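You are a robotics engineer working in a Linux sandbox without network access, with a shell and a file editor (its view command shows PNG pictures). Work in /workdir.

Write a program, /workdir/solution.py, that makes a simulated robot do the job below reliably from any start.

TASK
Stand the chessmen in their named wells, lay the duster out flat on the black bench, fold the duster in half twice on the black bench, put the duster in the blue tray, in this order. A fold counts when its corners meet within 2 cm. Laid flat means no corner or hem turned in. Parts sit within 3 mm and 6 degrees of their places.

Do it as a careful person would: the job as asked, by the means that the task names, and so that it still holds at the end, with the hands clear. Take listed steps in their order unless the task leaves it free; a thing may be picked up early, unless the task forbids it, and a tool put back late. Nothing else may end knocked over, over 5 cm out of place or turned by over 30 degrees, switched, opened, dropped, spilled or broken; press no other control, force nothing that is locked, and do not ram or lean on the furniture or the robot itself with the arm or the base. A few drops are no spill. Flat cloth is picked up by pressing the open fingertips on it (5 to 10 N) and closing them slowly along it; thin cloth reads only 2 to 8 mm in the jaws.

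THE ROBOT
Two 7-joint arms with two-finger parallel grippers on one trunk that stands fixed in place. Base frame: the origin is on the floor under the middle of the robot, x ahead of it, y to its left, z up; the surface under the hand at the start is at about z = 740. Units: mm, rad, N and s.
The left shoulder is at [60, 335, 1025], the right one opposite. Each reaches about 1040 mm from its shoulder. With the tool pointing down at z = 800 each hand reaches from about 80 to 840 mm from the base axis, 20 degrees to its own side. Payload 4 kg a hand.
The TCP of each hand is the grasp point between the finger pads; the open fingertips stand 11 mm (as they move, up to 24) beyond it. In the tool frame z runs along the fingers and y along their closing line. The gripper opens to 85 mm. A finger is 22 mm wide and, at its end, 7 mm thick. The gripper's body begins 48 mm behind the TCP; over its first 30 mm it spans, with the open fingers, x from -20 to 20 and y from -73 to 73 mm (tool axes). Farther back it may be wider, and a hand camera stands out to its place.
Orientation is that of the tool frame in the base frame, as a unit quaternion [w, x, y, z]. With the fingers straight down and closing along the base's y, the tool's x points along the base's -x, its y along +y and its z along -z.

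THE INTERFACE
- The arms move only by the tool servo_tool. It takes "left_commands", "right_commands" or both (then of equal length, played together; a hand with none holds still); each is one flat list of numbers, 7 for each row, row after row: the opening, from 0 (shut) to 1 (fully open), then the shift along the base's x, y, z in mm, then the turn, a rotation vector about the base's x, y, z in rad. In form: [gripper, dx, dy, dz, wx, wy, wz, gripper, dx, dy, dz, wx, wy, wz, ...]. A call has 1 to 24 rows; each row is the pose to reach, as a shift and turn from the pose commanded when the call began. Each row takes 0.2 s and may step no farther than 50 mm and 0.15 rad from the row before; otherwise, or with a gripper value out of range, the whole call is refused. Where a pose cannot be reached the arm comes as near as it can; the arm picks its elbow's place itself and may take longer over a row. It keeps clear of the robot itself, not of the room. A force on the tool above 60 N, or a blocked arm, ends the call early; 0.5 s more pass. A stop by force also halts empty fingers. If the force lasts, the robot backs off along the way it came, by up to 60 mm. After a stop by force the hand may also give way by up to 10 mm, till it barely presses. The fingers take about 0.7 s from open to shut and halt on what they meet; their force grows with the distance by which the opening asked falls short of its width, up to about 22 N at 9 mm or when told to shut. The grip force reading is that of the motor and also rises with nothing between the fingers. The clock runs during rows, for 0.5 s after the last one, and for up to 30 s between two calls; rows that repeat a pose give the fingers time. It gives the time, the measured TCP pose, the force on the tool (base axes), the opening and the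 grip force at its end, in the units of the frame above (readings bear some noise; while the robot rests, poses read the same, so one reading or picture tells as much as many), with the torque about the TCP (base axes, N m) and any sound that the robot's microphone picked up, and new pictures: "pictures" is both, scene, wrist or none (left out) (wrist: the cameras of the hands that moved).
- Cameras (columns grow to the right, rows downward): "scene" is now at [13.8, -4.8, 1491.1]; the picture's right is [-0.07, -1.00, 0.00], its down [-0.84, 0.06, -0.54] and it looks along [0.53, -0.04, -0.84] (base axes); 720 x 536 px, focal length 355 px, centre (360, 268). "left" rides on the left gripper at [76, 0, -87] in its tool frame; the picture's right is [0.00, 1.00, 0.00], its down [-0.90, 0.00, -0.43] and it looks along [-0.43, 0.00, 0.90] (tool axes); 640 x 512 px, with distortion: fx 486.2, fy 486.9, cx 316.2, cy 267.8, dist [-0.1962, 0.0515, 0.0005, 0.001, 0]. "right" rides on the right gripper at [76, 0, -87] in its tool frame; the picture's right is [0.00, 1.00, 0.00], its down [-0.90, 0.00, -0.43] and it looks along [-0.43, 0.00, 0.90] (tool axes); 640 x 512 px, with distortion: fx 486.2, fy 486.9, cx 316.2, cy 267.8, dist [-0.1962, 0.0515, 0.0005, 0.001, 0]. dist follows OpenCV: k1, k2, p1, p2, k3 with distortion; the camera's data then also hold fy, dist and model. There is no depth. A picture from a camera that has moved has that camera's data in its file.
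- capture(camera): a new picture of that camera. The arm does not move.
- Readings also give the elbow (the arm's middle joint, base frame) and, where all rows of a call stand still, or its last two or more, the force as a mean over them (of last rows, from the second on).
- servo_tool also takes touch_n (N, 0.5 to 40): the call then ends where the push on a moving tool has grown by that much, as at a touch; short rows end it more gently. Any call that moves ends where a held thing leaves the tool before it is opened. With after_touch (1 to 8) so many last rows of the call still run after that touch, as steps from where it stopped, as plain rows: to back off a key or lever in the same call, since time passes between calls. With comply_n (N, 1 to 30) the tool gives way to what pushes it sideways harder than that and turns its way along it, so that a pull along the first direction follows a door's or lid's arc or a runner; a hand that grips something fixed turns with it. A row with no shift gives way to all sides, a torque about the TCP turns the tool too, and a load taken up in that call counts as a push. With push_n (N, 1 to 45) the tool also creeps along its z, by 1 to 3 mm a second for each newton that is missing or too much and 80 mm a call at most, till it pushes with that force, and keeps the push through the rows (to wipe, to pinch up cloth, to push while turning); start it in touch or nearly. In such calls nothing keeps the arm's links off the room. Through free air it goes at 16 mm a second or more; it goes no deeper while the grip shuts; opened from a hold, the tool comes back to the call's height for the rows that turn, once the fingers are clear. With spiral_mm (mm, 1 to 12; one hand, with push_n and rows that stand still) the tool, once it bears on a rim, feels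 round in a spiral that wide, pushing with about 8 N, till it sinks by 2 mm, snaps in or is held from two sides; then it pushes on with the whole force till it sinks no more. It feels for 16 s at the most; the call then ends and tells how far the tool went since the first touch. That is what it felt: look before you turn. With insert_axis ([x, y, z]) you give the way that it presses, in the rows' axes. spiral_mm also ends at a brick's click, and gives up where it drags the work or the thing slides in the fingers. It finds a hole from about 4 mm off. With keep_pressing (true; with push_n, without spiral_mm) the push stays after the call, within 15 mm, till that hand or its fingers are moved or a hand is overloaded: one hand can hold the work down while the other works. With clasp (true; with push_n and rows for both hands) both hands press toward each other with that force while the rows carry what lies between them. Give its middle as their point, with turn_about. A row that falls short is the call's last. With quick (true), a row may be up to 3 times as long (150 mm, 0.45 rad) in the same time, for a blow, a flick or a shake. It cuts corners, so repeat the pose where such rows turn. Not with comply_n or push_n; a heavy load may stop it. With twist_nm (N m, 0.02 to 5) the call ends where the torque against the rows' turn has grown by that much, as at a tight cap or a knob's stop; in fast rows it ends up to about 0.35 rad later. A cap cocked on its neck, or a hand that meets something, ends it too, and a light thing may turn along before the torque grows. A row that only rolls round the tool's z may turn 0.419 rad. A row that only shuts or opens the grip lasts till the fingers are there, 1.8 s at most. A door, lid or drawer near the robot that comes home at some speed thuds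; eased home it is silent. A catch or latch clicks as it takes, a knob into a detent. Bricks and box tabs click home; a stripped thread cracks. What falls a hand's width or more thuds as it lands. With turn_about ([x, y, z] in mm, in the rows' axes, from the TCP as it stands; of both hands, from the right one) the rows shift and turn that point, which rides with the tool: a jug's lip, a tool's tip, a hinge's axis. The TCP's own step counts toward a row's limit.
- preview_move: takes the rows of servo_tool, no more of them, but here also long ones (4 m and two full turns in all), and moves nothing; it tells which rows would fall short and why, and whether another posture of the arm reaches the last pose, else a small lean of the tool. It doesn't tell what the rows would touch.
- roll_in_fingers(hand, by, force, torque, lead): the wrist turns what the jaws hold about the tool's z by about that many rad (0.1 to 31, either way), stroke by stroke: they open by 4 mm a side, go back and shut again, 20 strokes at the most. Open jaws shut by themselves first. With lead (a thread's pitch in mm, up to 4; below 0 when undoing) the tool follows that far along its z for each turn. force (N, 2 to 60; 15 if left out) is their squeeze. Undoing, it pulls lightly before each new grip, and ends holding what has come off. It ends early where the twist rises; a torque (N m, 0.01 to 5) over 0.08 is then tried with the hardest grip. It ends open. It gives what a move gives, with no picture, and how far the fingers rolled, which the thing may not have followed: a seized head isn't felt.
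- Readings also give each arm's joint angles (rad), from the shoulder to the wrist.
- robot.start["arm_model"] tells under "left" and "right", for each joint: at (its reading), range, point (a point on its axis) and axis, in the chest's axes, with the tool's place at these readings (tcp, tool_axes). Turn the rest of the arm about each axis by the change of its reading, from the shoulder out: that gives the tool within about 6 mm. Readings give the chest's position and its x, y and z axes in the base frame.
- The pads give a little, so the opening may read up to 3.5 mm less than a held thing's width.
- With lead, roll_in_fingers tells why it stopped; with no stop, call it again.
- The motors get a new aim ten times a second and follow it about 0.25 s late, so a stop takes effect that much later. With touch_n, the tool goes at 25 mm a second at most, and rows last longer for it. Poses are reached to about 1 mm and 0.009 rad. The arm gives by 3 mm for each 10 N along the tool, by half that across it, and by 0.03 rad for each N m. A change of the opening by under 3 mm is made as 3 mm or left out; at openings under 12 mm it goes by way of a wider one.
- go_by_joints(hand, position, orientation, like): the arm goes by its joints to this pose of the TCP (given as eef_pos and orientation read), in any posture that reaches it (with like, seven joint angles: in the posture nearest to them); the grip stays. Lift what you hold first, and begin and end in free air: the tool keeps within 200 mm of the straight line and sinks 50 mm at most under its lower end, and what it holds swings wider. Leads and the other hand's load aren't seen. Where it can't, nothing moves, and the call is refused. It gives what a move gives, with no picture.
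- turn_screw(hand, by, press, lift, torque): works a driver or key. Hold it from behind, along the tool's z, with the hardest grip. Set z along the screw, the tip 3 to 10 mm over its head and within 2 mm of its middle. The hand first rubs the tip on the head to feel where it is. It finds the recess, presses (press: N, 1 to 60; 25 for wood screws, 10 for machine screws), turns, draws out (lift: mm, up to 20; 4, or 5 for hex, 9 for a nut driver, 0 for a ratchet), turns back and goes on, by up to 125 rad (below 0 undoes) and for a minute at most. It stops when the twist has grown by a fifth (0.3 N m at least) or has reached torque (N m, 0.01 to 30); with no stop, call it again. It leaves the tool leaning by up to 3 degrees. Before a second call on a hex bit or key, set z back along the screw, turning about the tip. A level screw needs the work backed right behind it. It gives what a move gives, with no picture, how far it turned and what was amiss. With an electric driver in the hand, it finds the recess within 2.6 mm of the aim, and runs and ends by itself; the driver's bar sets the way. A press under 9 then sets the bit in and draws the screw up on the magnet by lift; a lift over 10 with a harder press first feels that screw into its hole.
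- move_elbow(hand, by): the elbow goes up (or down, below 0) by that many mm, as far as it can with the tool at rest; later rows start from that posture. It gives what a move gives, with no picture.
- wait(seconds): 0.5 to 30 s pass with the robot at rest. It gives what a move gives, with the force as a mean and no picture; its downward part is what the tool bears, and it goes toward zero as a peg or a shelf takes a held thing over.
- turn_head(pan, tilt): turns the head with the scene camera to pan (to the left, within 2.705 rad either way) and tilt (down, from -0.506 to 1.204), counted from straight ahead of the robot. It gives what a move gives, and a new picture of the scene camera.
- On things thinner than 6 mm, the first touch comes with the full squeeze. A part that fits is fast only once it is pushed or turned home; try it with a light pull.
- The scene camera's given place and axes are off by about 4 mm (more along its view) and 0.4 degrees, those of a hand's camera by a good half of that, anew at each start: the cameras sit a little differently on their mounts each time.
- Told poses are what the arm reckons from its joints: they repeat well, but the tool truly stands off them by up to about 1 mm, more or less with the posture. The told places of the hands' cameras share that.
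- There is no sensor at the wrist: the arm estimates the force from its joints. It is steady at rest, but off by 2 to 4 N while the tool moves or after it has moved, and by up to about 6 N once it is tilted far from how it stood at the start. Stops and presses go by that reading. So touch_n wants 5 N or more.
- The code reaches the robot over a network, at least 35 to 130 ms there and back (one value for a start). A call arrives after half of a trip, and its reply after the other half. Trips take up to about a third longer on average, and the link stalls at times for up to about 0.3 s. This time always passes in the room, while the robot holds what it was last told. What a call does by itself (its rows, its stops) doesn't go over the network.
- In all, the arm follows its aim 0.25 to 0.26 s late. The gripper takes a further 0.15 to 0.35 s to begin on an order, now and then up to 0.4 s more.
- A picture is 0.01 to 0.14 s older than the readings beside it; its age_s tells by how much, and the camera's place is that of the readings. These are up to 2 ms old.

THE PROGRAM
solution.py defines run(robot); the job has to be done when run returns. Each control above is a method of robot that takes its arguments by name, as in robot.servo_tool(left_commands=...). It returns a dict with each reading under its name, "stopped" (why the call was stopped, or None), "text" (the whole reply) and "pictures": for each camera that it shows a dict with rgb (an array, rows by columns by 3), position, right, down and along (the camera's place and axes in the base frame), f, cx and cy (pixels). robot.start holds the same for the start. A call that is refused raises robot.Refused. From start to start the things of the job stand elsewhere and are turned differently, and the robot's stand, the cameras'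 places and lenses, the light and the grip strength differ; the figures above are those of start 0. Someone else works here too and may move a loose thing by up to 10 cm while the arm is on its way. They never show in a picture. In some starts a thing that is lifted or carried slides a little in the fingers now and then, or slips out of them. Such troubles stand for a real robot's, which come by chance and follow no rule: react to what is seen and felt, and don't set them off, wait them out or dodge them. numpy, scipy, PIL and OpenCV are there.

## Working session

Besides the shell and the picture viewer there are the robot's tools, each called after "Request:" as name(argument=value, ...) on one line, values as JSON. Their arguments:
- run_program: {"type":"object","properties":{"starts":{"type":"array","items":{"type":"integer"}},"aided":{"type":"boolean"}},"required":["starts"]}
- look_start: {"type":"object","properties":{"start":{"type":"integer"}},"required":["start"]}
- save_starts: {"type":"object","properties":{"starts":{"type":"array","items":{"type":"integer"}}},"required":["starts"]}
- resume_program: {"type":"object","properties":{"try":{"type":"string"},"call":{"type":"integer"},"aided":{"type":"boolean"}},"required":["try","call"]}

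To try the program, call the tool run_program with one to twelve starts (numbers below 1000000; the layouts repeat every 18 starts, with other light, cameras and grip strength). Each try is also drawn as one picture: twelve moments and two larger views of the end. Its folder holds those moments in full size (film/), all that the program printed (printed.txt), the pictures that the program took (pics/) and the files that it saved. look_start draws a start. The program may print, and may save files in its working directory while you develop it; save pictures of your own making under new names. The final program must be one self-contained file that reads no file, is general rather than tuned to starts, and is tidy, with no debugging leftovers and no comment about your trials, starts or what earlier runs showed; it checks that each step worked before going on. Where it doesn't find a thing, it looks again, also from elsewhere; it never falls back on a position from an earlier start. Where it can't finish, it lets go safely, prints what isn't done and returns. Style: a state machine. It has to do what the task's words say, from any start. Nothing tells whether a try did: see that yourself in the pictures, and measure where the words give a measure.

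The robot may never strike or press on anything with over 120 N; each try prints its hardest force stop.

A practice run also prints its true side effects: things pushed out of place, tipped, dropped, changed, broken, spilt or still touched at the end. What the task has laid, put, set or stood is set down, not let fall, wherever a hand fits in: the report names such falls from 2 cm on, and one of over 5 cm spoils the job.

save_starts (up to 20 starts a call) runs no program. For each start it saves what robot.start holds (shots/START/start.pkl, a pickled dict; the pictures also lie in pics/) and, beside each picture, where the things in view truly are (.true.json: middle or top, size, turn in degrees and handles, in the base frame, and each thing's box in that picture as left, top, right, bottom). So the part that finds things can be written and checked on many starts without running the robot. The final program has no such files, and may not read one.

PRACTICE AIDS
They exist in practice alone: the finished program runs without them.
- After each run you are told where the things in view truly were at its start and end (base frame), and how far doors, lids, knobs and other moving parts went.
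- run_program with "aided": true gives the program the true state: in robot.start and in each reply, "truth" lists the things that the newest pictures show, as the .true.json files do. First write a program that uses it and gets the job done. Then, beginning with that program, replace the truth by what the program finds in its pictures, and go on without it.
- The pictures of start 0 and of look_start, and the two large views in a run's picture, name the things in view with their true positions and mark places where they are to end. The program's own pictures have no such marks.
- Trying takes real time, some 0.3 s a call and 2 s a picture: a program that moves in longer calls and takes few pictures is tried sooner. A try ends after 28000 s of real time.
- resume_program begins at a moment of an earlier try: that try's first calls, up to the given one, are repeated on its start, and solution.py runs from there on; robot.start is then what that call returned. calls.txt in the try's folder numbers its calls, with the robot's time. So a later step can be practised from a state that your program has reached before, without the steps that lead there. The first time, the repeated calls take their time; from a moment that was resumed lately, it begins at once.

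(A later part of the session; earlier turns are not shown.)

View /workdir/pics/m0.png

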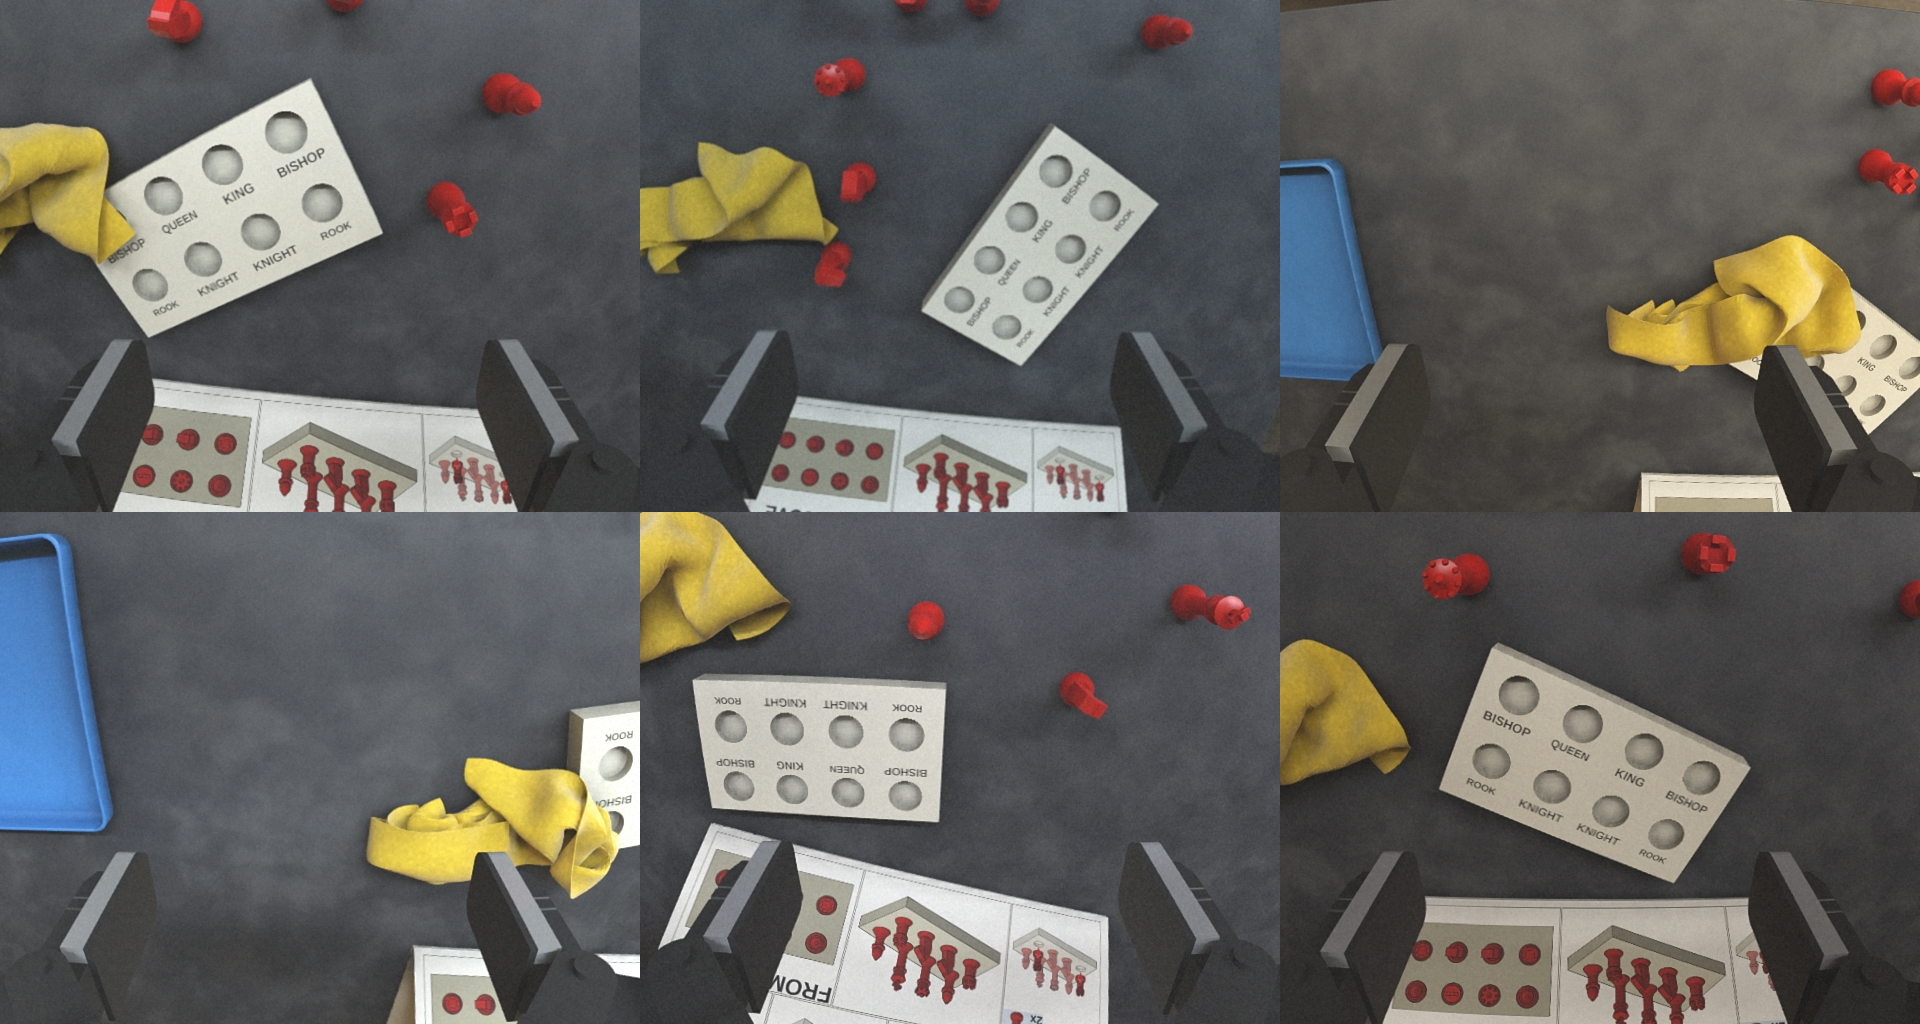

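View /workdir/pics/m1.png

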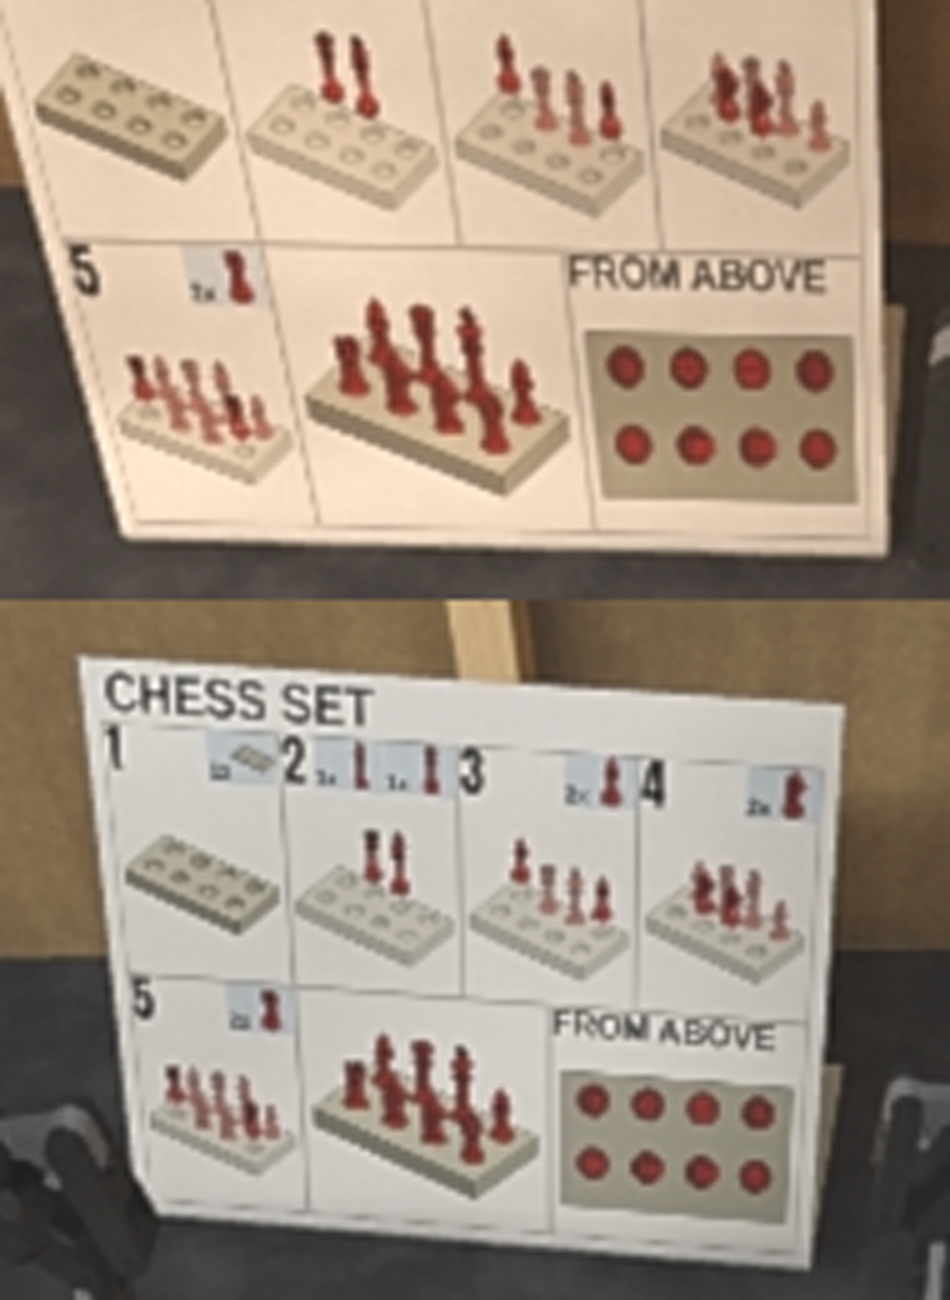

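```bash
mkdir -p /workdir/dev && cd /workdir && cat > dev/xlib.py <<'E'
import numpy as np, cv2, time, pickle, json
from scipy.spatial.transform import Rotation as Rot
DOWN=np.diag([-1.,1.,-1.])
def Rz(a): return Rot.from_rotvec([0,0,a]).as_matrix()
def ori(yaw,tilt=0.,roll=0.):
    # tilt>0: fingers swing toward tool -x (away from the camera side)
    return Rz(yaw)@DOWN@Rot.from_rotvec([0,-tilt,0]).as_matrix()@Rot.from_rotvec([roll,0,0]).as_matrix()
def qmat(q): return Rot.from_quat([q[1],q[2],q[3],q[0]]).as_matrix()
def mquat(R):
    q=Rot.from_matrix(R).as_quat(); return [q[3],q[0],q[1],q[2]]
class X:
    def __init__(s,robot):
        s.r=robot; s.last=robot.start; s.g={h:min(1,robot.start[h+'_opening']/85.) for h in('left','right')}; s.n=0
    def pos(s,h): return np.array(s.last[h+'_eef_pos'],float)
    def rot(s,h): return qmat(s.last[h+'_orientation'])
    def say(s,tag=''):
        l=s.last
        print(tag,'t',l['t'],'stop',l.get('stopped'),*[f"| {h[0]} {l[h+'_eef_pos']} F{l[h+'_contact_force']} o{l[h+'_opening']} g{l[h+'_grip_force']} q{l[h+'_joint angles']}" for h in('left','right')])
    def play(s,paths,**kw):
        n=max(len(v) for v in paths.values())
        paths={h:v+[v[-1]]*(n-len(v)) for h,v in paths.items()}
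        base={h:(s.pos(h),s.rot(h)) for h in paths}
        for i in range(0,n,20):
            a={}
            for h,v in paths.items():
                p0,R0=base[h]; rows=[]
                for g,p,R in v[i:i+20]:
                    rows+=[float(g),*map(float,p-p0),*map(float,Rot.from_matrix(R@R0.T).as_rotvec())]
                a[h+'_commands']=rows; base[h]=(p,R); s.g[h]=g
            s.last=s.r.servo_tool(**a,**kw)
            if s.last['stopped']: print('STOP',s.last['stopped']); break
        return s.last
    def line(s,h,way,step=40,turn=.12):
        p0,R0,g=s.pos(h),s.rot(h),s.g[h]; out=[]
        for w in way:
            p1=p0 if w[0] is None else np.array(w[0],float); R1=R0 if len(w)<2 or w[1] is None else w[1]
            if len(w)>2 and w[2] is not None: g=w[2]
            rv=Rot.from_matrix(R1@R0.T).as_rotvec()
            n=int(max(1,np.ceil(np.linalg.norm(p1-p0)/step),np.ceil(np.linalg.norm(rv)/turn)))
            out+=[(g,p0+(p1-p0)*k/n,Rot.from_rotvec(rv*k/n).as_matrix()@R0) for k in range(1,n+1)]
            p0,R0=p1,R1
        return out
    def go(s,h,*way,step=40,**kw): return s.play({h:s.line(h,way,step)},**kw)
    def go2(s,l,r,step=40,**kw): return s.play({'left':s.line('left',l,step),'right':s.line('right',r,step)},**kw)
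    def snap(s,c):
        r=s.r.capture(camera=c); return r
E
cat > solution.py <<'E'
import sys; sys.path.insert(0,'/workdir/dev')
from xlib import *
def run(robot):
    x=X(robot); t=time.time()
    print(robot.start.keys())
    x.go('right',([450,-250,1080],ori(-.3)));x.say()
    print(x.last['text'])
    x.go('left',([480,200,1080],ori(.1)));x.say()
    r=x.snap('scene'); print(r.keys(), r['text'], r.get('truth'))
    # leaflet
    x.go('left',([600,60,900],ori(0.1,0.75)));x.say(); x.snap('left')
    x.go('left',([690,30,870],ori(0.1,0.75)));x.say(); x.snap('left')
    x.go('left',([600,130,900],ori(0.1,0.75)));x.say(); 
    x.go('left',([578,133,900],ori(0.1,0)));x.say(); x.snap('left')
    x.go('left',([578,133,830],ori(0.1,0)));x.say(); x.snap('left')
    x.go('left',([500,133,900],ori(0.1,0)),([450,133,900],ori(1.57,0)));x.say(); x.snap('left')
    x.go('left',([330,200,900],ori(1.57,0)));x.say(); x.snap('left')
    x.go('left',([330,80,900],ori(1.57,0.5)));x.say(); x.snap('left')
    x.go('left',([380,50,830],ori(1.57,0.7)));x.say(); x.snap('left')
    print(time.time()-t)
E
```

```text
(no output)
```

Request:
run_program(starts=[0], aided=true)

```text
start 0: the program ran to its end; ended at 20 s after 20 calls; force stops 0; side effects: none; picture: runs/003_start0/film.png
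truly, at the start (base frame, mm): cream show stand middle [578.0, 133.0, 752.0], turned -101.0 degrees; red bishop middle [254.0, 95.0, 771.0], turned 151.0 degrees; red queen middle [478.0, 412.0, 779.0], turned -168.0 degrees; red king middle [399.0, 151.0, 786.0], turned -99.0 degrees; red bishop middle [278.0, 225.0, 771.0], turned 125.0 degrees; red rook middle [261.0, 289.0, 766.0], turned 33.0 degrees; red knight middle [399.0, 244.0, 769.0], turned 15.0 degrees; red knight middle [331.0, 353.0, 769.0], turned 3.0 degrees; red rook middle [292.0, 162.0, 766.0], turned -24.0 degrees; duster middle [494.0, -67.0, 764.0], its own corners [[536.0, -87.0, 740.0], [518.0, -163.0, 741.0], [410.0, -84.0, 743.0], [529.0, 5.0, 741.0]], 20% lying open; black bench top [610.0, -70.0, 740.0], turned -90.0 degrees; tray top [440.0, -430.0, 744.0], turned -90.0 degrees
truly, at the end (base frame, mm): cream show stand middle [578.0, 133.0, 752.0], turned -101.0 degrees; red bishop middle [254.0, 95.0, 771.0], turned 151.0 degrees; red queen middle [478.0, 412.0, 779.0], turned -168.0 degrees; red king middle [399.0, 151.0, 786.0], turned -99.0 degrees; red bishop middle [278.0, 225.0, 771.0], turned 125.0 degrees; red rook middle [261.0, 289.0, 766.0], turned 33.0 degrees; red knight middle [399.0, 244.0, 769.0], turned 15.0 degrees; red knight middle [331.0, 353.0, 769.0], turned 3.0 degrees; red rook middle [292.0, 162.0, 766.0], turned -24.0 degrees; duster middle [494.0, -67.0, 764.0], its own corners [[536.0, -87.0, 740.0], [518.0, -163.0, 741.0], [410.0, -84.0, 743.0], [529.0, 5.0, 741.0]], 20% lying open; black bench top [610.0, -70.0, 740.0], turned -90.0 degrees; tray top [440.0, -430.0, 744.0], turned -90.0 degrees; blue tray middle [440.0, -430.0, 751.0], turned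 -90.0 degrees; leaflet middle [821.0, 143.0, 873.0], turned -97.0 degrees
'yaw': -90.0}, {'name': 'tray', 'top': [440.0, -430.0, 744.0], 'size': [214.0, 214.0], 'yaw': -90.0}, {'name': 'blue tray', 'centre': [440.0, -430.0, 751.0], 'size': [220.0, 220.0, 22.0], 'yaw': -90.0, 'tilt': 0, 'foot_top_z': [740.0, 762.0]}, {'name': 'leaflet', 'centre': [821.0, 143.0, 873.0], 'size': [420.0, 193.0, 265.0], 'yaw': -97.0, 'tilt': 0, 'foot_top_z': [740.0, 1005.0]}]
 t 5.4 stop None | l [599.6, 61.0, 899.8] F[-1.2, 0.4, 0.0] o85.2 g0.1 q[1.101, 0.658, 0.567, 1.866, 0.904, 0.246, 1.477] | r [450.8, -249.1, 1079.9] F[0.7, -1.1, -0.3] o85.2 g0.1 q[-0.079, 0.236, -0.361, 1.496, 0.08, 1.429, 2.562]
 t 6.8 stop None | l [689.9, 29.8, 870.1] F[-1.2, -1.1, 1.3] o85.2 g0.1 q[0.86, 0.822, 0.353, 1.552, 0.833, 0.342, 1.625] | r [450.9, -249.2, 1080.1] F[0.2, -2.1, 0.0] o85.2 g0.1 q[-0.08, 0.234, -0.361, 1.497, 0.08, 1.428, 2.562]
 t 8.5 stop None | l [599.5, 129.7, 900.3] F[-1.1, -1.4, 0.6] o85.2 g0.1 q[1.101, 0.634, 0.742, 2.007, 1.002, 0.049, 1.45] | r [450.8, -249.1, 1079.9] F[0.4, -0.9, -0.1] o85.2 g0.1 q[-0.08, 0.236, -0.361, 1.497, 0.08, 1.428, 2.562]
 t 10.7 stop None | l [578.0, 132.5, 900.7] F[0.4, -0.3, 0.8] o85.2 g0.1 q[0.178, 0.728, -0.346, 1.316, 0.255, 1.136, 2.499] | r [450.8, -249.2, 1080.1] F[-0.3, -0.9, -0.2] o85.2 g0.2 q[-0.08, 0.234, -0.361, 1.497, 0.08, 1.428, 2.562]
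 t 11.8 stop None | l [578.6, 133.2, 829.2] F[-0.1, -0.4, 1.7] o85.2 g0.1 q[0.183, 0.82, -0.326, 1.389, 0.29, 0.979, 2.464] | r [450.7, -249.2, 1080.0] F[-0.1, -1.0, 0.2] o85.2 g0.0 q[-0.08, 0.236, -0.361, 1.497, 0.08, 1.428, 2.562]
 t 15.7 stop None | l [450.4, 133.6, 900.3] F[0.3, -1.4, 0.6] o85.2 g0.0 q[0.454, 0.461, -0.009, 1.766, -0.002, 0.913, 1.108] | r [450.8, -249.2, 1080.0] F[-0.3, -0.5, -0.7] o85.2 g0.1 q[-0.08, 0.236, -0.361, 1.497, 0.08, 1.428, 2.562]
 t 17.2 stop None | l [329.0, 200.5, 900.0] F[1.6, -1.1, 0.9] o85.2 g0.1 q[0.422, 0.195, -0.03, 2.187, 0.014, 0.757, 1.11] | r [450.8, -249.2, 1080.0] F[-1.0, -0.4, -1.2] o85.2 g0.1 q[-0.08, 0.236, -0.361, 1.497, 0.08, 1.428, 2.562]
 t 19.1 stop None | l [330.3, 79.2, 899.8] F[0.9, -1.1, 0.8] o85.2 g0.1 q[1.005, 0.606, 0.054, 1.653, 0.255, 1.314, 0.496] | r [450.8, -249.4, 1079.9] F[-0.5, -0.9, -0.6] o85.2 g0.0 q[-0.08, 0.236, -0.361, 1.497, 0.08, 1.428, 2.562]
 t 20.3 stop None | l [379.8, 50.2, 830.0] F[-1.7, -1.7, 2.1] o85.2 g0.1 q[1.026, 0.937, 0.091, 1.351, 0.311, 1.454, 0.487] | r [450.8, -249.1, 1080.0] F[0.3, -0.7, 0.2] o85.2 g0.1 q[-0.08, 0.236, -0.361, 1.497, 0.08, 1.428, 2.562]
18.505800247192383
```

```bash
cd /workdir; ls runs/003_start0 runs/003_start0/pics; head -c 2500 runs/003_start0/printed.txt; cat runs/003_start0/calls.txt | cut -c1-200 | head -8
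cat > dev/mont.py <<'E'
import sys,cv2,numpy as np,glob,os
def mont(files,out,cols=3,scale=1.):
    ims=[]
    for f in files:
        im=cv2.imread(f) if isinstance(f,str) else f
        im=cv2.resize(im,None,fx=scale,fy=scale,interpolation=cv2.INTER_AREA if scale<1 else cv2.INTER_CUBIC)
        if isinstance(f,str): cv2.putText(im,os.path.basename(f)[:-4],(4,16),0,.55,(0,255,0),1)
        ims.append(im)
    h=max(i.shape[0] for i in ims); w=max(i.shape[1] for i in ims)
    cols=min(cols,len(ims)); rows=-(-len(ims)//cols); M=np.zeros((rows*h,cols*w,3),np.uint8)
    for k,i in enumerate(ims): M[k//cols*h:k//cols*h+i.shape[0],k%cols*w:k%cols*w+i.shape[1]]=i
    cv2.imwrite(out,M)
if __name__=='__main__':
    mont(sys.argv[3:],'/workdir/pics/m.png',int(sys.argv[1]),float(sys.argv[2]))
E
python3 dev/mont.py 3 1 $(ls runs/003_start0/pics/*left.png | grep -v 000_)
```

```text
runs/003_start0:
calls.txt
film
film.png
pics
printed.txt
solution.py

runs/003_start0/pics:
000_left.json
000_left.png
000_right.json
000_right.png
000_scene.json
000_scene.png
003_scene.json
003_scene.png
005_left.json
005_left.png
007_left.json
007_left.png
011_left.json
011_left.png
013_left.json
013_left.png
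016_left.json
016_left.png
018_left.json
018_left.png
020_left.json
020_left.png
022_left.json
022_left.png
dict_keys(['stopped', 'text', 't', 'left_eef_pos', 'left_orientation', 'left_contact_force', 'left_wrist_torque', 'left_opening', 'left_grip_force', 'left_joint angles', 'left_elbow', 'right_eef_pos', 'right_orientation', 'right_contact_force', 'right_wrist_torque', 'right_opening', 'right_grip_force', 'right_joint angles', 'right_elbow', 'chest position', 'chest axes', 'head pan, tilt', 'truth', 'pictures', 'arm_model'])
 t 2.2 stop None | l [408.2, 211.4, 1092.3] F[-0.3, -0.1, 0.2] o85.2 g0.1 q[0.023, 0.152, -0.358, 1.555, 0.054, 1.445, 2.758] | r [451.2, -249.1, 1080.0] F[-0.4, -1.2, -0.5] o85.2 g0.1 q[-0.08, 0.236, -0.361, 1.496, 0.08, 1.428, 2.562]
t: 2.2
left_eef_pos: [408.2, 211.4, 1092.3]
left_orientation: [0.0, 0.0, 1.0, 0.0]
left_contact_force: [-0.3, -0.1, 0.2]
left_wrist_torque: [-0.01, -0.07, -0.11]
left_opening: 85.2
left_grip_force: 0.1
left_joint angles: [0.023, 0.152, -0.358, 1.555, 0.054, 1.445, 2.758]
left_elbow: [122.0, 334.0, 1441.2]
right_eef_pos: [451.2, -249.1, 1080.0]
right_orientation: [-0.003, 0.147, 0.989, 0.0]
right_contact_force: [-0.4, -1.2, -0.5]
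right_wrist_torque: [0.21, 0.16, 0.18]
right_opening: 85.2
right_grip_force: 0.1
right_joint angles: [-0.08, 0.236, -0.361, 1.496, 0.08, 1.428, 2.562]
right_elbow: [154.9, -343.1, 1434.0]
right joints allow a turn about the tool's z of: [5.76, -0.524]
chest position: [0.0, 0.1, 1024.7]
chest axes: [[1.0, 0.0, 0.0], [0.0, 1.0, 0.0], [0.0, 0.0, 1.0]]
head pan, tilt: [-0.07, 1.005]
 t 3.1 stop None | l [480.6, 199.5, 1079.7] F[-0.3, -2.0, 1.5] o85.2 g0.1 q[0.066, 0.335, -0.337, 1.365, 0.108, 1.466, 2.644] | r [451.0, -249.2, 1079.9] F[0.6, -1.3, -0.6] o85.2 g0.1 q[-0.08, 0.236, -0.361, 1.497, 0.08, 1.428, 2.562]
dict_keys(['stopped', 'text', 'taken', 'truth', 'pictures']) taken [{'name': 'cream show stand', 'centre': [578.0, 133.0, 752.0], 'size': [210.0, 120.0, 24.0], 'yaw': -101.0, 'tilt': 0, 'foot_top_z': [740.0, 764.0]}, {'name': 'red bishop', 'centre': [254.0, 95.0, 771.0], 'size': [28.0, 28.0, 63.0], 'yaw': 151.0, 'tilt': 0, 'foot_top_z': [740.0, 803.0]}, {'name': 'red queen', 'centre': [478.0, 412.0, 779.0], 'size': [28.0, 28.0, 78.0], 'yaw': -168.0, 'tilt': 0, 'foot_top_z': [740.0, 817.0]}, {'name': 'red king', 'centre': [399.0, 151.0, 786.0], 'size': [28.0, 28.0, 92.0], 'yaw': -99.0, 'tilt': 0, 'foot_top_z': [740.0, 832.0]}, {'name': 'red bishop', 'centre': [278.0, 225.0, 771.0], 'size': [28.0, 28.0, 63.0], 'yaw': 125.0, 'tilt': 0, 'foot_top_z': [740.0, 803.0]}, {'name': 'red 1 2.2 s servo_tool
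2 3.1 s servo_tool
3 3.2 s capture
4 5.4 s servo_tool
5 5.5 s capture
6 6.8 s servo_tool
7 6.9 s capture
8 8.5 s servo_tool
```

View /workdir/pics/m.png

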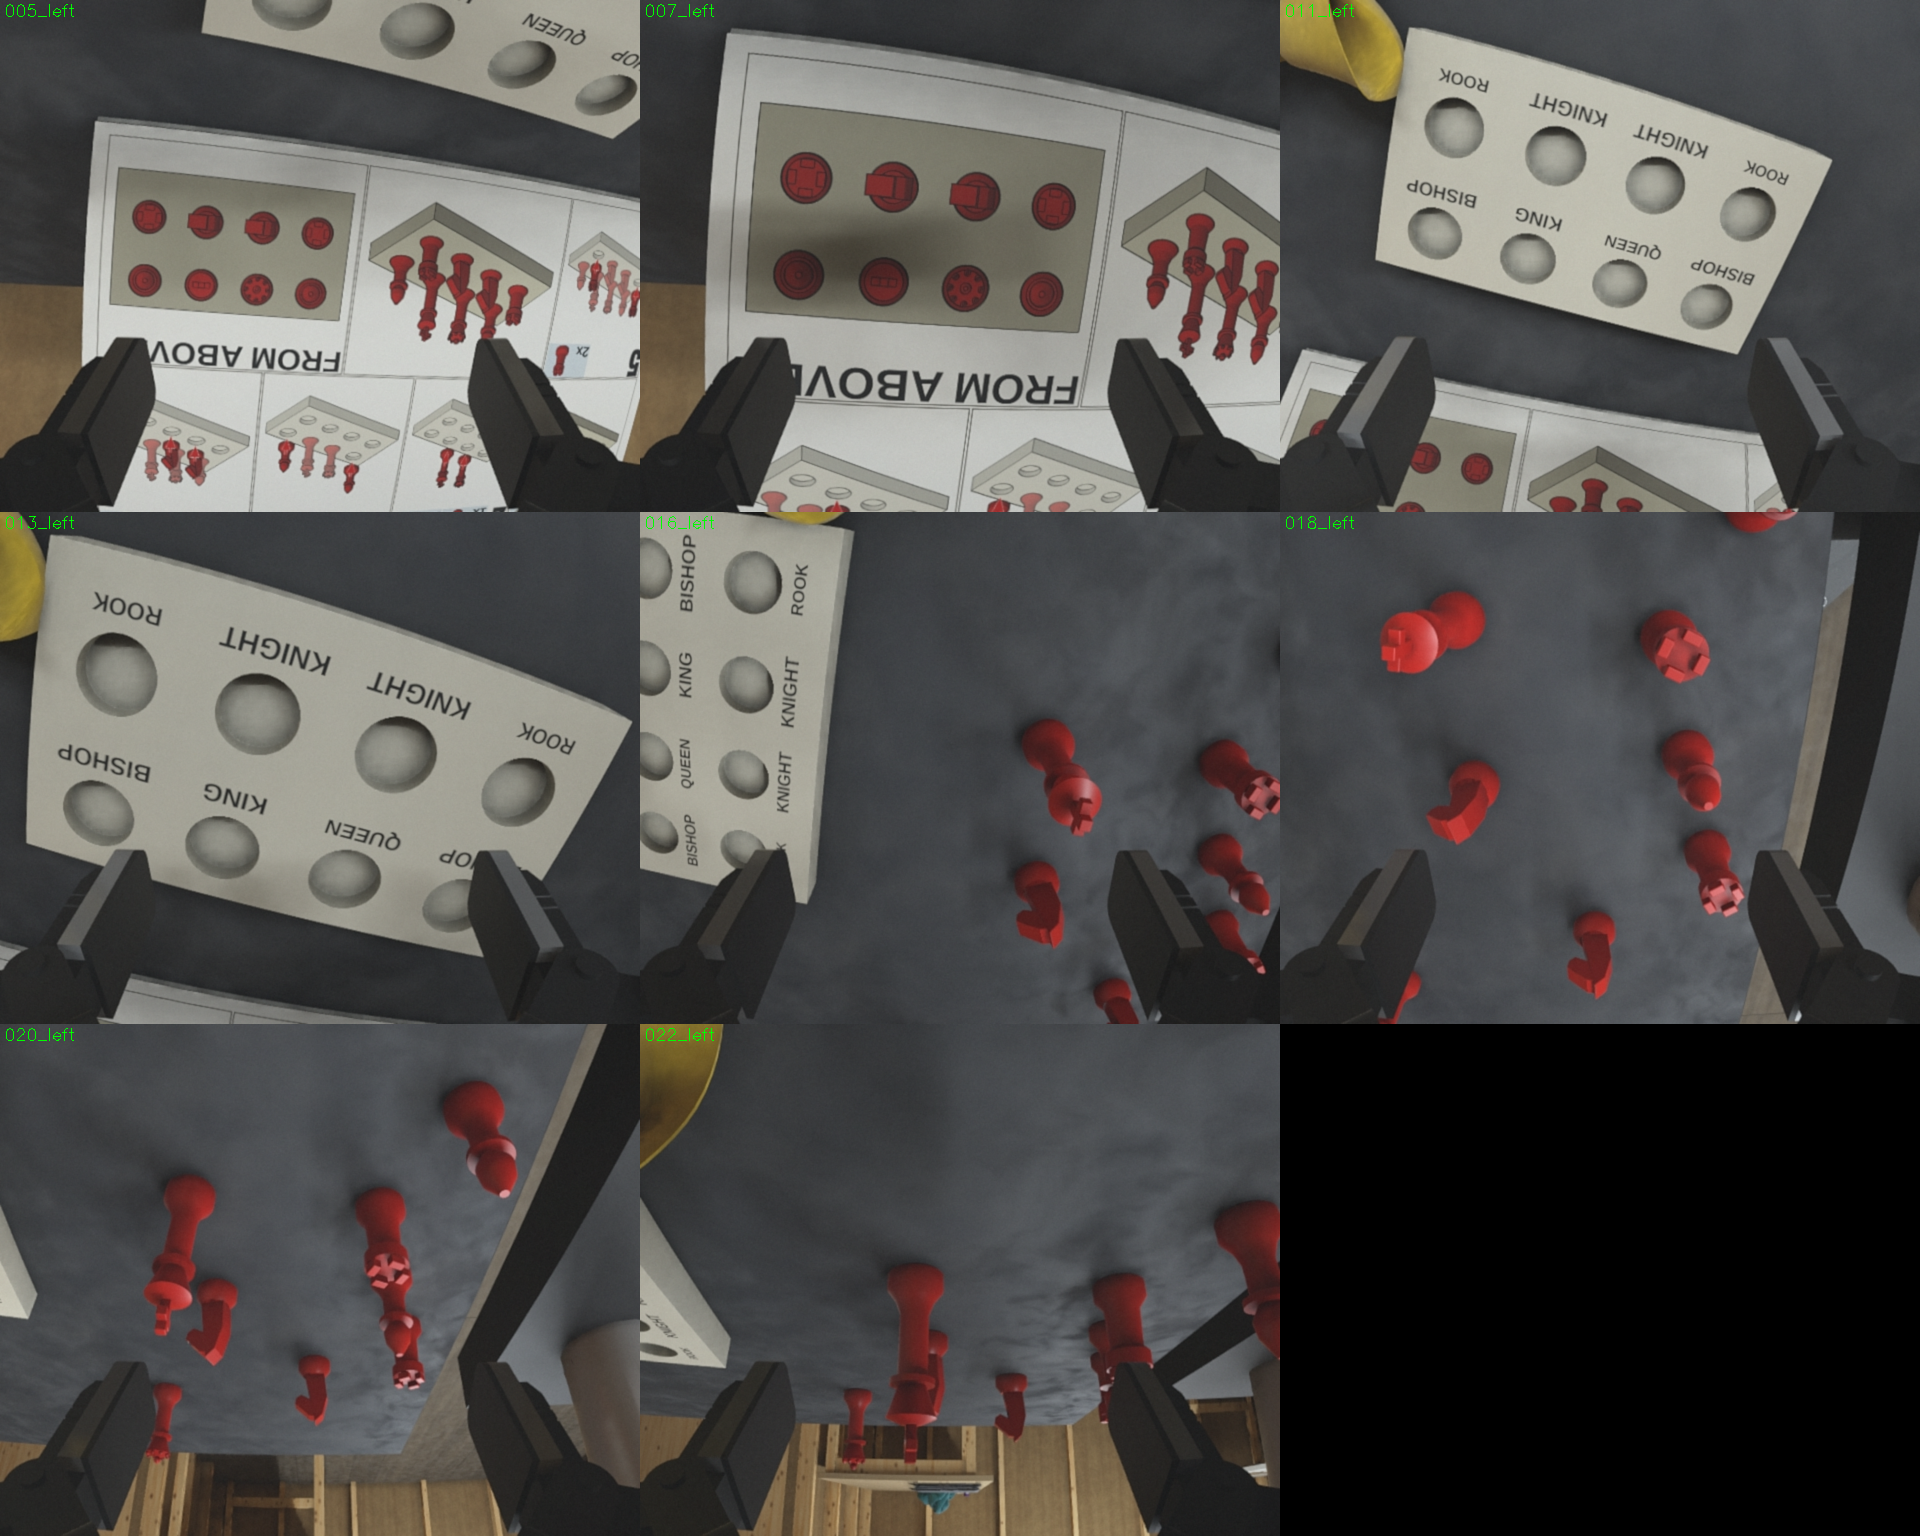

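```bash
cd /workdir && cat > solution.py <<'E'
import sys; sys.path.insert(0,'/workdir/dev')
from xlib import *
def run(robot):
    x=X(robot); t=time.time()
    def view(p,yaw,d=75,z=815,tilt=.9):
        q=np.array([p[0]-d*np.cos(yaw),p[1]-d*np.sin(yaw),z])
        x.go('left',([*q[:2],950],ori(yaw,tilt)),(q,));x.snap('left')
        x.go('left',([*q[:2],950],))
    x.go('right',([450,-300,1080],ori(-.5)))
    x.go('left',([400,150,1000],ori(1.57)))
    view((254,95),1.57); view((399,151),1.2,z=825); 
    x.go('left',([400,300,1000],ori(2.5)))
    view((478,412),3.14,z=825)
    view((399,244),3.3,z=830,d=60,tilt=.7)
    x.go('left',([400,400,1000],ori(4)))
    view((331,353),4.71); view((261,289),4.71);view((478,412),4.71,z=825)
    x.go('left',([400,400,1000],ori(4)))
    for yaw in(4.5,3,1.57):
        x.go('left',([360,260,900],ori(yaw)));x.snap('left')
    x.go('left',([400,450,1000],ori(1.57)))
    # duster
    x.go('right',([494,-67,900],ori(-1.57)));x.snap('right');x.say()
    x.go('right',([494,-67,765],));x.say()
    x.go('right',(None,None,0));x.say()
    x.go('right',([494,-100,1100],));x.say();x.snap('scene')
    x.go('right',([400,-100,1100],));x.say();x.snap('scene')
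    x.go('left',([400,350,920],ori(1.57)),([400,350,920],ori(1.57,-1.57)));x.say();x.snap('left')
    print(x.snap('scene')['truth'])
    print(time.time()-t)
E
```

```text
(no output)
```

Request:
run_program(starts=[0], aided=true)

```text
start 0: the program ran to its end; ended at 69 s after 44 calls; force stops 0; side effects: cm cloth is still touched; picture: runs/004_start0/film.png
truly, at the start (base frame, mm): cream show stand middle [578.0, 133.0, 752.0], turned -101.0 degrees; red bishop middle [254.0, 95.0, 771.0], turned 151.0 degrees; red queen middle [478.0, 412.0, 779.0], turned -168.0 degrees; red king middle [399.0, 151.0, 786.0], turned -99.0 degrees; red bishop middle [278.0, 225.0, 771.0], turned 125.0 degrees; red rook middle [261.0, 289.0, 766.0], turned 33.0 degrees; red knight middle [399.0, 244.0, 769.0], turned 15.0 degrees; red knight middle [331.0, 353.0, 769.0], turned 3.0 degrees; red rook middle [292.0, 162.0, 766.0], turned -24.0 degrees; duster middle [494.0, -67.0, 764.0], its own corners [[536.0, -87.0, 740.0], [518.0, -163.0, 741.0], [410.0, -84.0, 743.0], [529.0, 5.0, 741.0]], 20% lying open; black bench top [610.0, -70.0, 740.0], turned -90.0 degrees; tray top [440.0, -430.0, 744.0], turned -90.0 degrees
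truly, at the end (base frame, mm): cream show stand middle [578.0, 133.0, 752.0], turned -101.0 degrees; red bishop middle [254.0, 95.0, 771.0], turned 151.0 degrees; red queen middle [478.0, 412.0, 779.0], turned -168.0 degrees; red king middle [399.0, 151.0, 786.0], turned -99.0 degrees; red bishop middle [278.0, 225.0, 771.0], turned 125.0 degrees; red rook middle [261.0, 289.0, 766.0], turned 33.0 degrees; red knight middle [399.0, 244.0, 769.0], turned 15.0 degrees; red knight middle [331.0, 353.0, 769.0], turned 3.0 degrees; red rook middle [292.0, 162.0, 766.0], turned -24.0 degrees; duster middle [405.0, -102.0, 1074.0], its own corners [[418.0, -99.0, 1013.0], [431.0, -176.0, 1033.0], [371.0, -109.0, 1039.0], [403.0, -55.0, 991.0]], 13% lying open; black bench top [610.0, -70.0, 740.0], turned -90.0 degrees; tray top [440.0, -430.0, 744.0], turned -90.0 degrees
.122, 0.71, 0.93]
 t 63.2 stop None | l [399.5, 449.4, 1000.3] F[-0.7, -0.6, -0.6] o85.2 g0.1 q[-0.318, 0.176, 0.031, 1.819, -0.007, 1.15, 1.918] | r [493.2, -100.3, 1098.8] F[-1.1, -1.2, 0.3] o4.0 g4.1 q[0.401, 0.44, -0.145, 1.131, 0.061, 1.578, 1.04]
 t 64.5 stop None | l [399.5, 449.4, 1000.1] F[-0.7, -0.6, -0.7] o85.2 g0.0 q[-0.318, 0.178, 0.031, 1.817, -0.007, 1.15, 1.92] | r [400.5, -100.4, 1100.0] F[-0.6, -1.3, 0.4] o4.0 g4.6 q[0.454, 0.241, -0.183, 1.412, 0.047, 1.492, 0.937]
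 t 68.8 stop None | l [401.3, 351.0, 919.8] F[0.6, -0.2, -2.1] o85.2 g0.0 q[-0.939, 1.122, -0.255, 1.716, -0.726, 1.655, 2.758] | r [400.5, -100.4, 1099.1] F[-0.1, -0.9, 0.3] o4.0 g4.7 q[0.452, 0.243, -0.183, 1.412, 0.045, 1.492, 0.937]
[{'name': 'cream show stand', 'centre': [578.0, 133.0, 752.0], 'size': [210.0, 120.0, 24.0], 'yaw': -101.0, 'tilt': 0, 'foot_top_z': [740.0, 764.0]}, {'name': 'red bishop', 'centre': [254.0, 95.0, 771.0], 'size': [28.0, 28.0, 63.0], 'yaw': 151.0, 'tilt': 0, 'foot_top_z': [740.0, 803.0]}, {'name': 'red queen', 'centre': [478.0, 412.0, 779.0], 'size': [28.0, 28.0, 78.0], 'yaw': -168.0, 'tilt': 0, 'foot_top_z': [740.0, 817.0]}, {'name': 'red king', 'centre': [399.0, 151.0, 786.0], 'size': [28.0, 28.0, 92.0], 'yaw': -99.0, 'tilt': 0, 'foot_top_z': [740.0, 832.0]}, {'name': 'red bishop', 'centre': [278.0, 225.0, 771.0], 'size': [28.0, 28.0, 63.0], 'yaw': 125.0, 'tilt': 0, 'foot_top_z': [740.0, 803.0]}, {'name': 'red rook', 'centre': [261.0, 289.0, 766.0], 'size': [28.0, 28.0, 52.0], 'yaw': 33.0, 'tilt': 0, 'foot_top_z': [740.0, 792.0]}, {'name': 'red knight', 'centre': [399.0, 244.0, 769.0], 'size': [30.0, 28.0, 58.0], 'yaw': 15.0, 'tilt': 0, 'foot_top_z': [740.0, 798.0]}, {'name': 'red knight', 'centre': [331.0, 353.0, 769.0], 'size': [30.0, 28.0, 58.0], 'yaw': 3.0, 'tilt': 0, 'foot_top_z': [740.0, 798.0]}, {'name': 'red rook', 'centre': [292.0, 162.0, 766.0], 'size': [28.0, 28.0, 52.0], 'yaw': -24.0, 'tilt': 0, 'foot_top_z': [740.0, 792.0]}, {'name': 'duster', 'centre': [405.0, -102.0, 1074.0], 'corners': [[460.0, -161.0, 1037.0], [434.0, -2.0, 1041.0], [374.0, -38.0, 1054.0], [398.0, -166.0, 1091.0]], 'top_z': 1135.0, 'own_corners': [[418.0, -100.0, 1013.0], [431.0, -177.0, 1033.0], [371.0, -109.0, 1039.0], [403.0, -54.0, 991.0]], 'lies_open':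 0.13}, {'name': 'black bench', 'top': [610.0, -70.0, 740.0], 'size': [1380.0, 780.0], 'yaw': -90.0}, {'name': 'tray', 'top': [440.0, -430.0, 744.0], 'size': [214.0, 214.0], 'yaw': -90.0}]
99.69708275794983
```

```bash
cd /workdir; R=$(ls -d runs/*|tail -1); python3 dev/mont.py 5 0.6 $(ls $R/pics/*.png | grep -v 000_); cut -c1-330 $R/printed.txt
```

```text
 t 53.5 stop None | l [399.5, 449.6, 1000.2] F[-0.6, -0.6, -0.4] o85.2 g0.2 q[-0.318, 0.178, 0.031, 1.819, -0.007, 1.15, 1.92] | r [493.6, -66.1, 900.2] F[1.5, -1.0, 0.1] o85.2 g0.0 q[0.459, 0.609, -0.141, 1.506, 0.101, 1.031, 0.941]
 t 55.1 stop None | l [399.5, 449.4, 1000.2] F[-0.6, -0.6, -0.4] o85.2 g0.1 q[-0.318, 0.178, 0.031, 1.819, -0.007, 1.15, 1.92] | r [494.1, -68.0, 764.6] F[-0.8, -0.9, 1.0] o85.2 g0.0 q[0.482, 0.817, -0.101, 1.627, 0.124, 0.707, 0.925]
 t 60.7 stop None | l [399.4, 449.4, 1000.2] F[-0.8, -0.5, -0.4] o85.2 g0.0 q[-0.318, 0.178, 0.031, 1.819, -0.007, 1.15, 1.92] | r [494.2, -67.8, 766.2] F[-0.3, -2.1, 5.0] o4.4 g5.4 q[0.475, 0.815, -0.108, 1.625, 0.122, 0.71, 0.93]
 t 63.2 stop None | l [399.5, 449.4, 1000.3] F[-0.7, -0.6, -0.6] o85.2 g0.1 q[-0.318, 0.176, 0.031, 1.819, -0.007, 1.15, 1.918] | r [493.2, -100.3, 1098.8] F[-1.1, -1.2, 0.3] o4.0 g4.1 q[0.401, 0.44, -0.145, 1.131, 0.061, 1.578, 1.04]
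 t 64.5 stop None | l [399.5, 449.4, 1000.1] F[-0.7, -0.6, -0.7] o85.2 g0.0 q[-0.318, 0.178, 0.031, 1.817, -0.007, 1.15, 1.92] | r [400.5, -100.4, 1100.0] F[-0.6, -1.3, 0.4] o4.0 g4.6 q[0.454, 0.241, -0.183, 1.412, 0.047, 1.492, 0.937]
 t 68.8 stop None | l [401.3, 351.0, 919.8] F[0.6, -0.2, -2.1] o85.2 g0.0 q[-0.939, 1.122, -0.255, 1.716, -0.726, 1.655, 2.758] | r [400.5, -100.4, 1099.1] F[-0.1, -0.9, 0.3] o4.0 g4.7 q[0.452, 0.243, -0.183, 1.412, 0.045, 1.492, 0.937]
[{'name': 'cream show stand', 'centre': [578.0, 133.0, 752.0], 'size': [210.0, 120.0, 24.0], 'yaw': -101.0, 'tilt': 0, 'foot_top_z': [740.0, 764.0]}, {'name': 'red bishop', 'centre': [254.0, 95.0, 771.0], 'size': [28.0, 28.0, 63.0], 'yaw': 151.0, 'tilt': 0, 'foot_top_z': [740.0, 803.0]}, {'name': 'red queen', 'centre': [478.0, 4
99.69708275794983
```

View /workdir/pics/m.png

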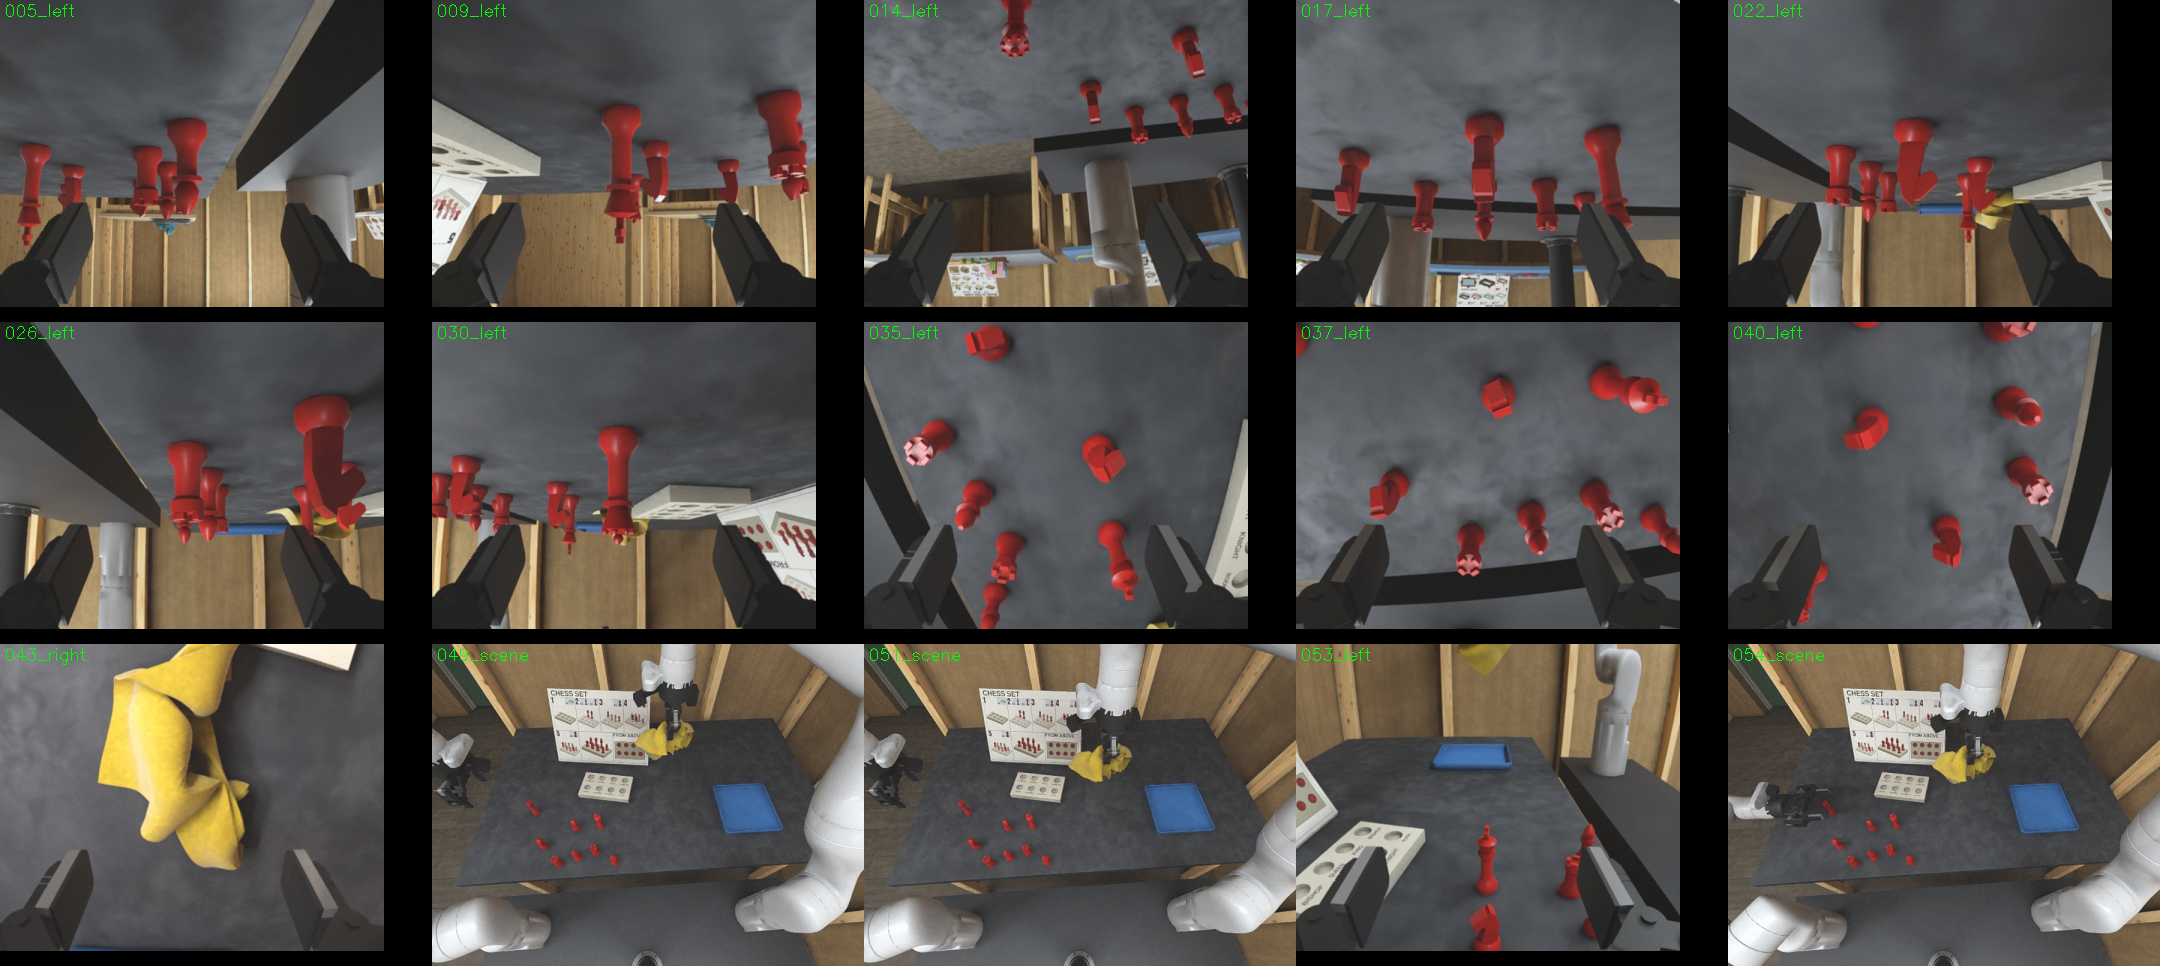

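```bash
cd /workdir && cat >> dev/xlib.py <<'E'
def loadpic(path):
    path=path[:-4] if path.endswith('.png') else path
    d=json.load(open(path+'.json'))
    for k in('position','right','down','along','dist'):
        if k in d: d[k]=np.array(d[k],float)
    d['rgb']=cv2.imread(path+'.png')[:,:,::-1].copy(); return d
def proj(c,P):
    d=np.asarray(P,float)-c['position']; z=d@c['along']; x=d@c['right']/z; y=d@c['down']/z
    if 'dist' in c:
        k1,k2,p1,p2,k3=c['dist']; r=x*x+y*y; s=1+r*(k1+r*(k2+r*k3))
        x,y=x*s+2*p1*x*y+p2*(r+2*x*x),y*s+p1*(r+2*y*y)+2*p2*x*y
    return np.stack([c['f']*x+c['cx'],c.get('fy',c['f'])*y+c['cy']],-1)
def sample(c,P):
    uv=proj(c,P).astype(np.float32); return cv2.remap(c['rgb'],uv[...,0],uv[...,1],cv2.INTER_CUBIC)
E
python3 - <<'E'
import sys; sys.path.insert(0,'dev')
from xlib import *
R='runs/004_start0/pics/'
out=[]
for f,p in [('005_left',(254,95)),('009_left',(399,151)),('030_left',(478,412)),('026_left',(261,289)),('022_left',(331,353)),('017_left',(399,244))]:
    c=loadpic(R+f); d=np.array([*p,0])-c['position']*[1,1,0]; print(np.linalg.norm(d),c['position'][2]-740); d/=np.linalg.norm(d); u=np.array([d[1],-d[0],0])
    S=8; a=np.arange(-20,20,1/S); z=np.arange(98,-8,-1/S)
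    P=np.array([*p,740])+a[None,:,None]*u+z[:,None,None]*np.array([0,0,1])
    im=sample(c,P); im=np.clip(im*1.5,0,255).astype(np.uint8)[:,:,::-1].copy()
    for k in range(0,100,5):
        y=int((98-k)*S); cv2.line(im,(0,y),(320 if k%10==0 else 20,y),(0,255,0),1)
        if k%10==0: cv2.putText(im,str(k),(0,y-2),0,.45,(0,255,255),1)
    for k in(-15,-10,-5,0,5,10,15): 
        for y in range(0,im.shape[0],8): im[y,int((k+20)*S)]=(255,255,0)
    out.append(im)
cv2.imwrite('pics/m.png',np.hstack(out))
E
```

```text
190.1085216396151 70.10000000000002
190.68311409246493 79.10000000000002
190.40002626050236 78.60000000000002
190.10023671736974 69.70000000000005
190.00318418384467 70.60000000000002
173.62387508634862 108.60000000000002
```

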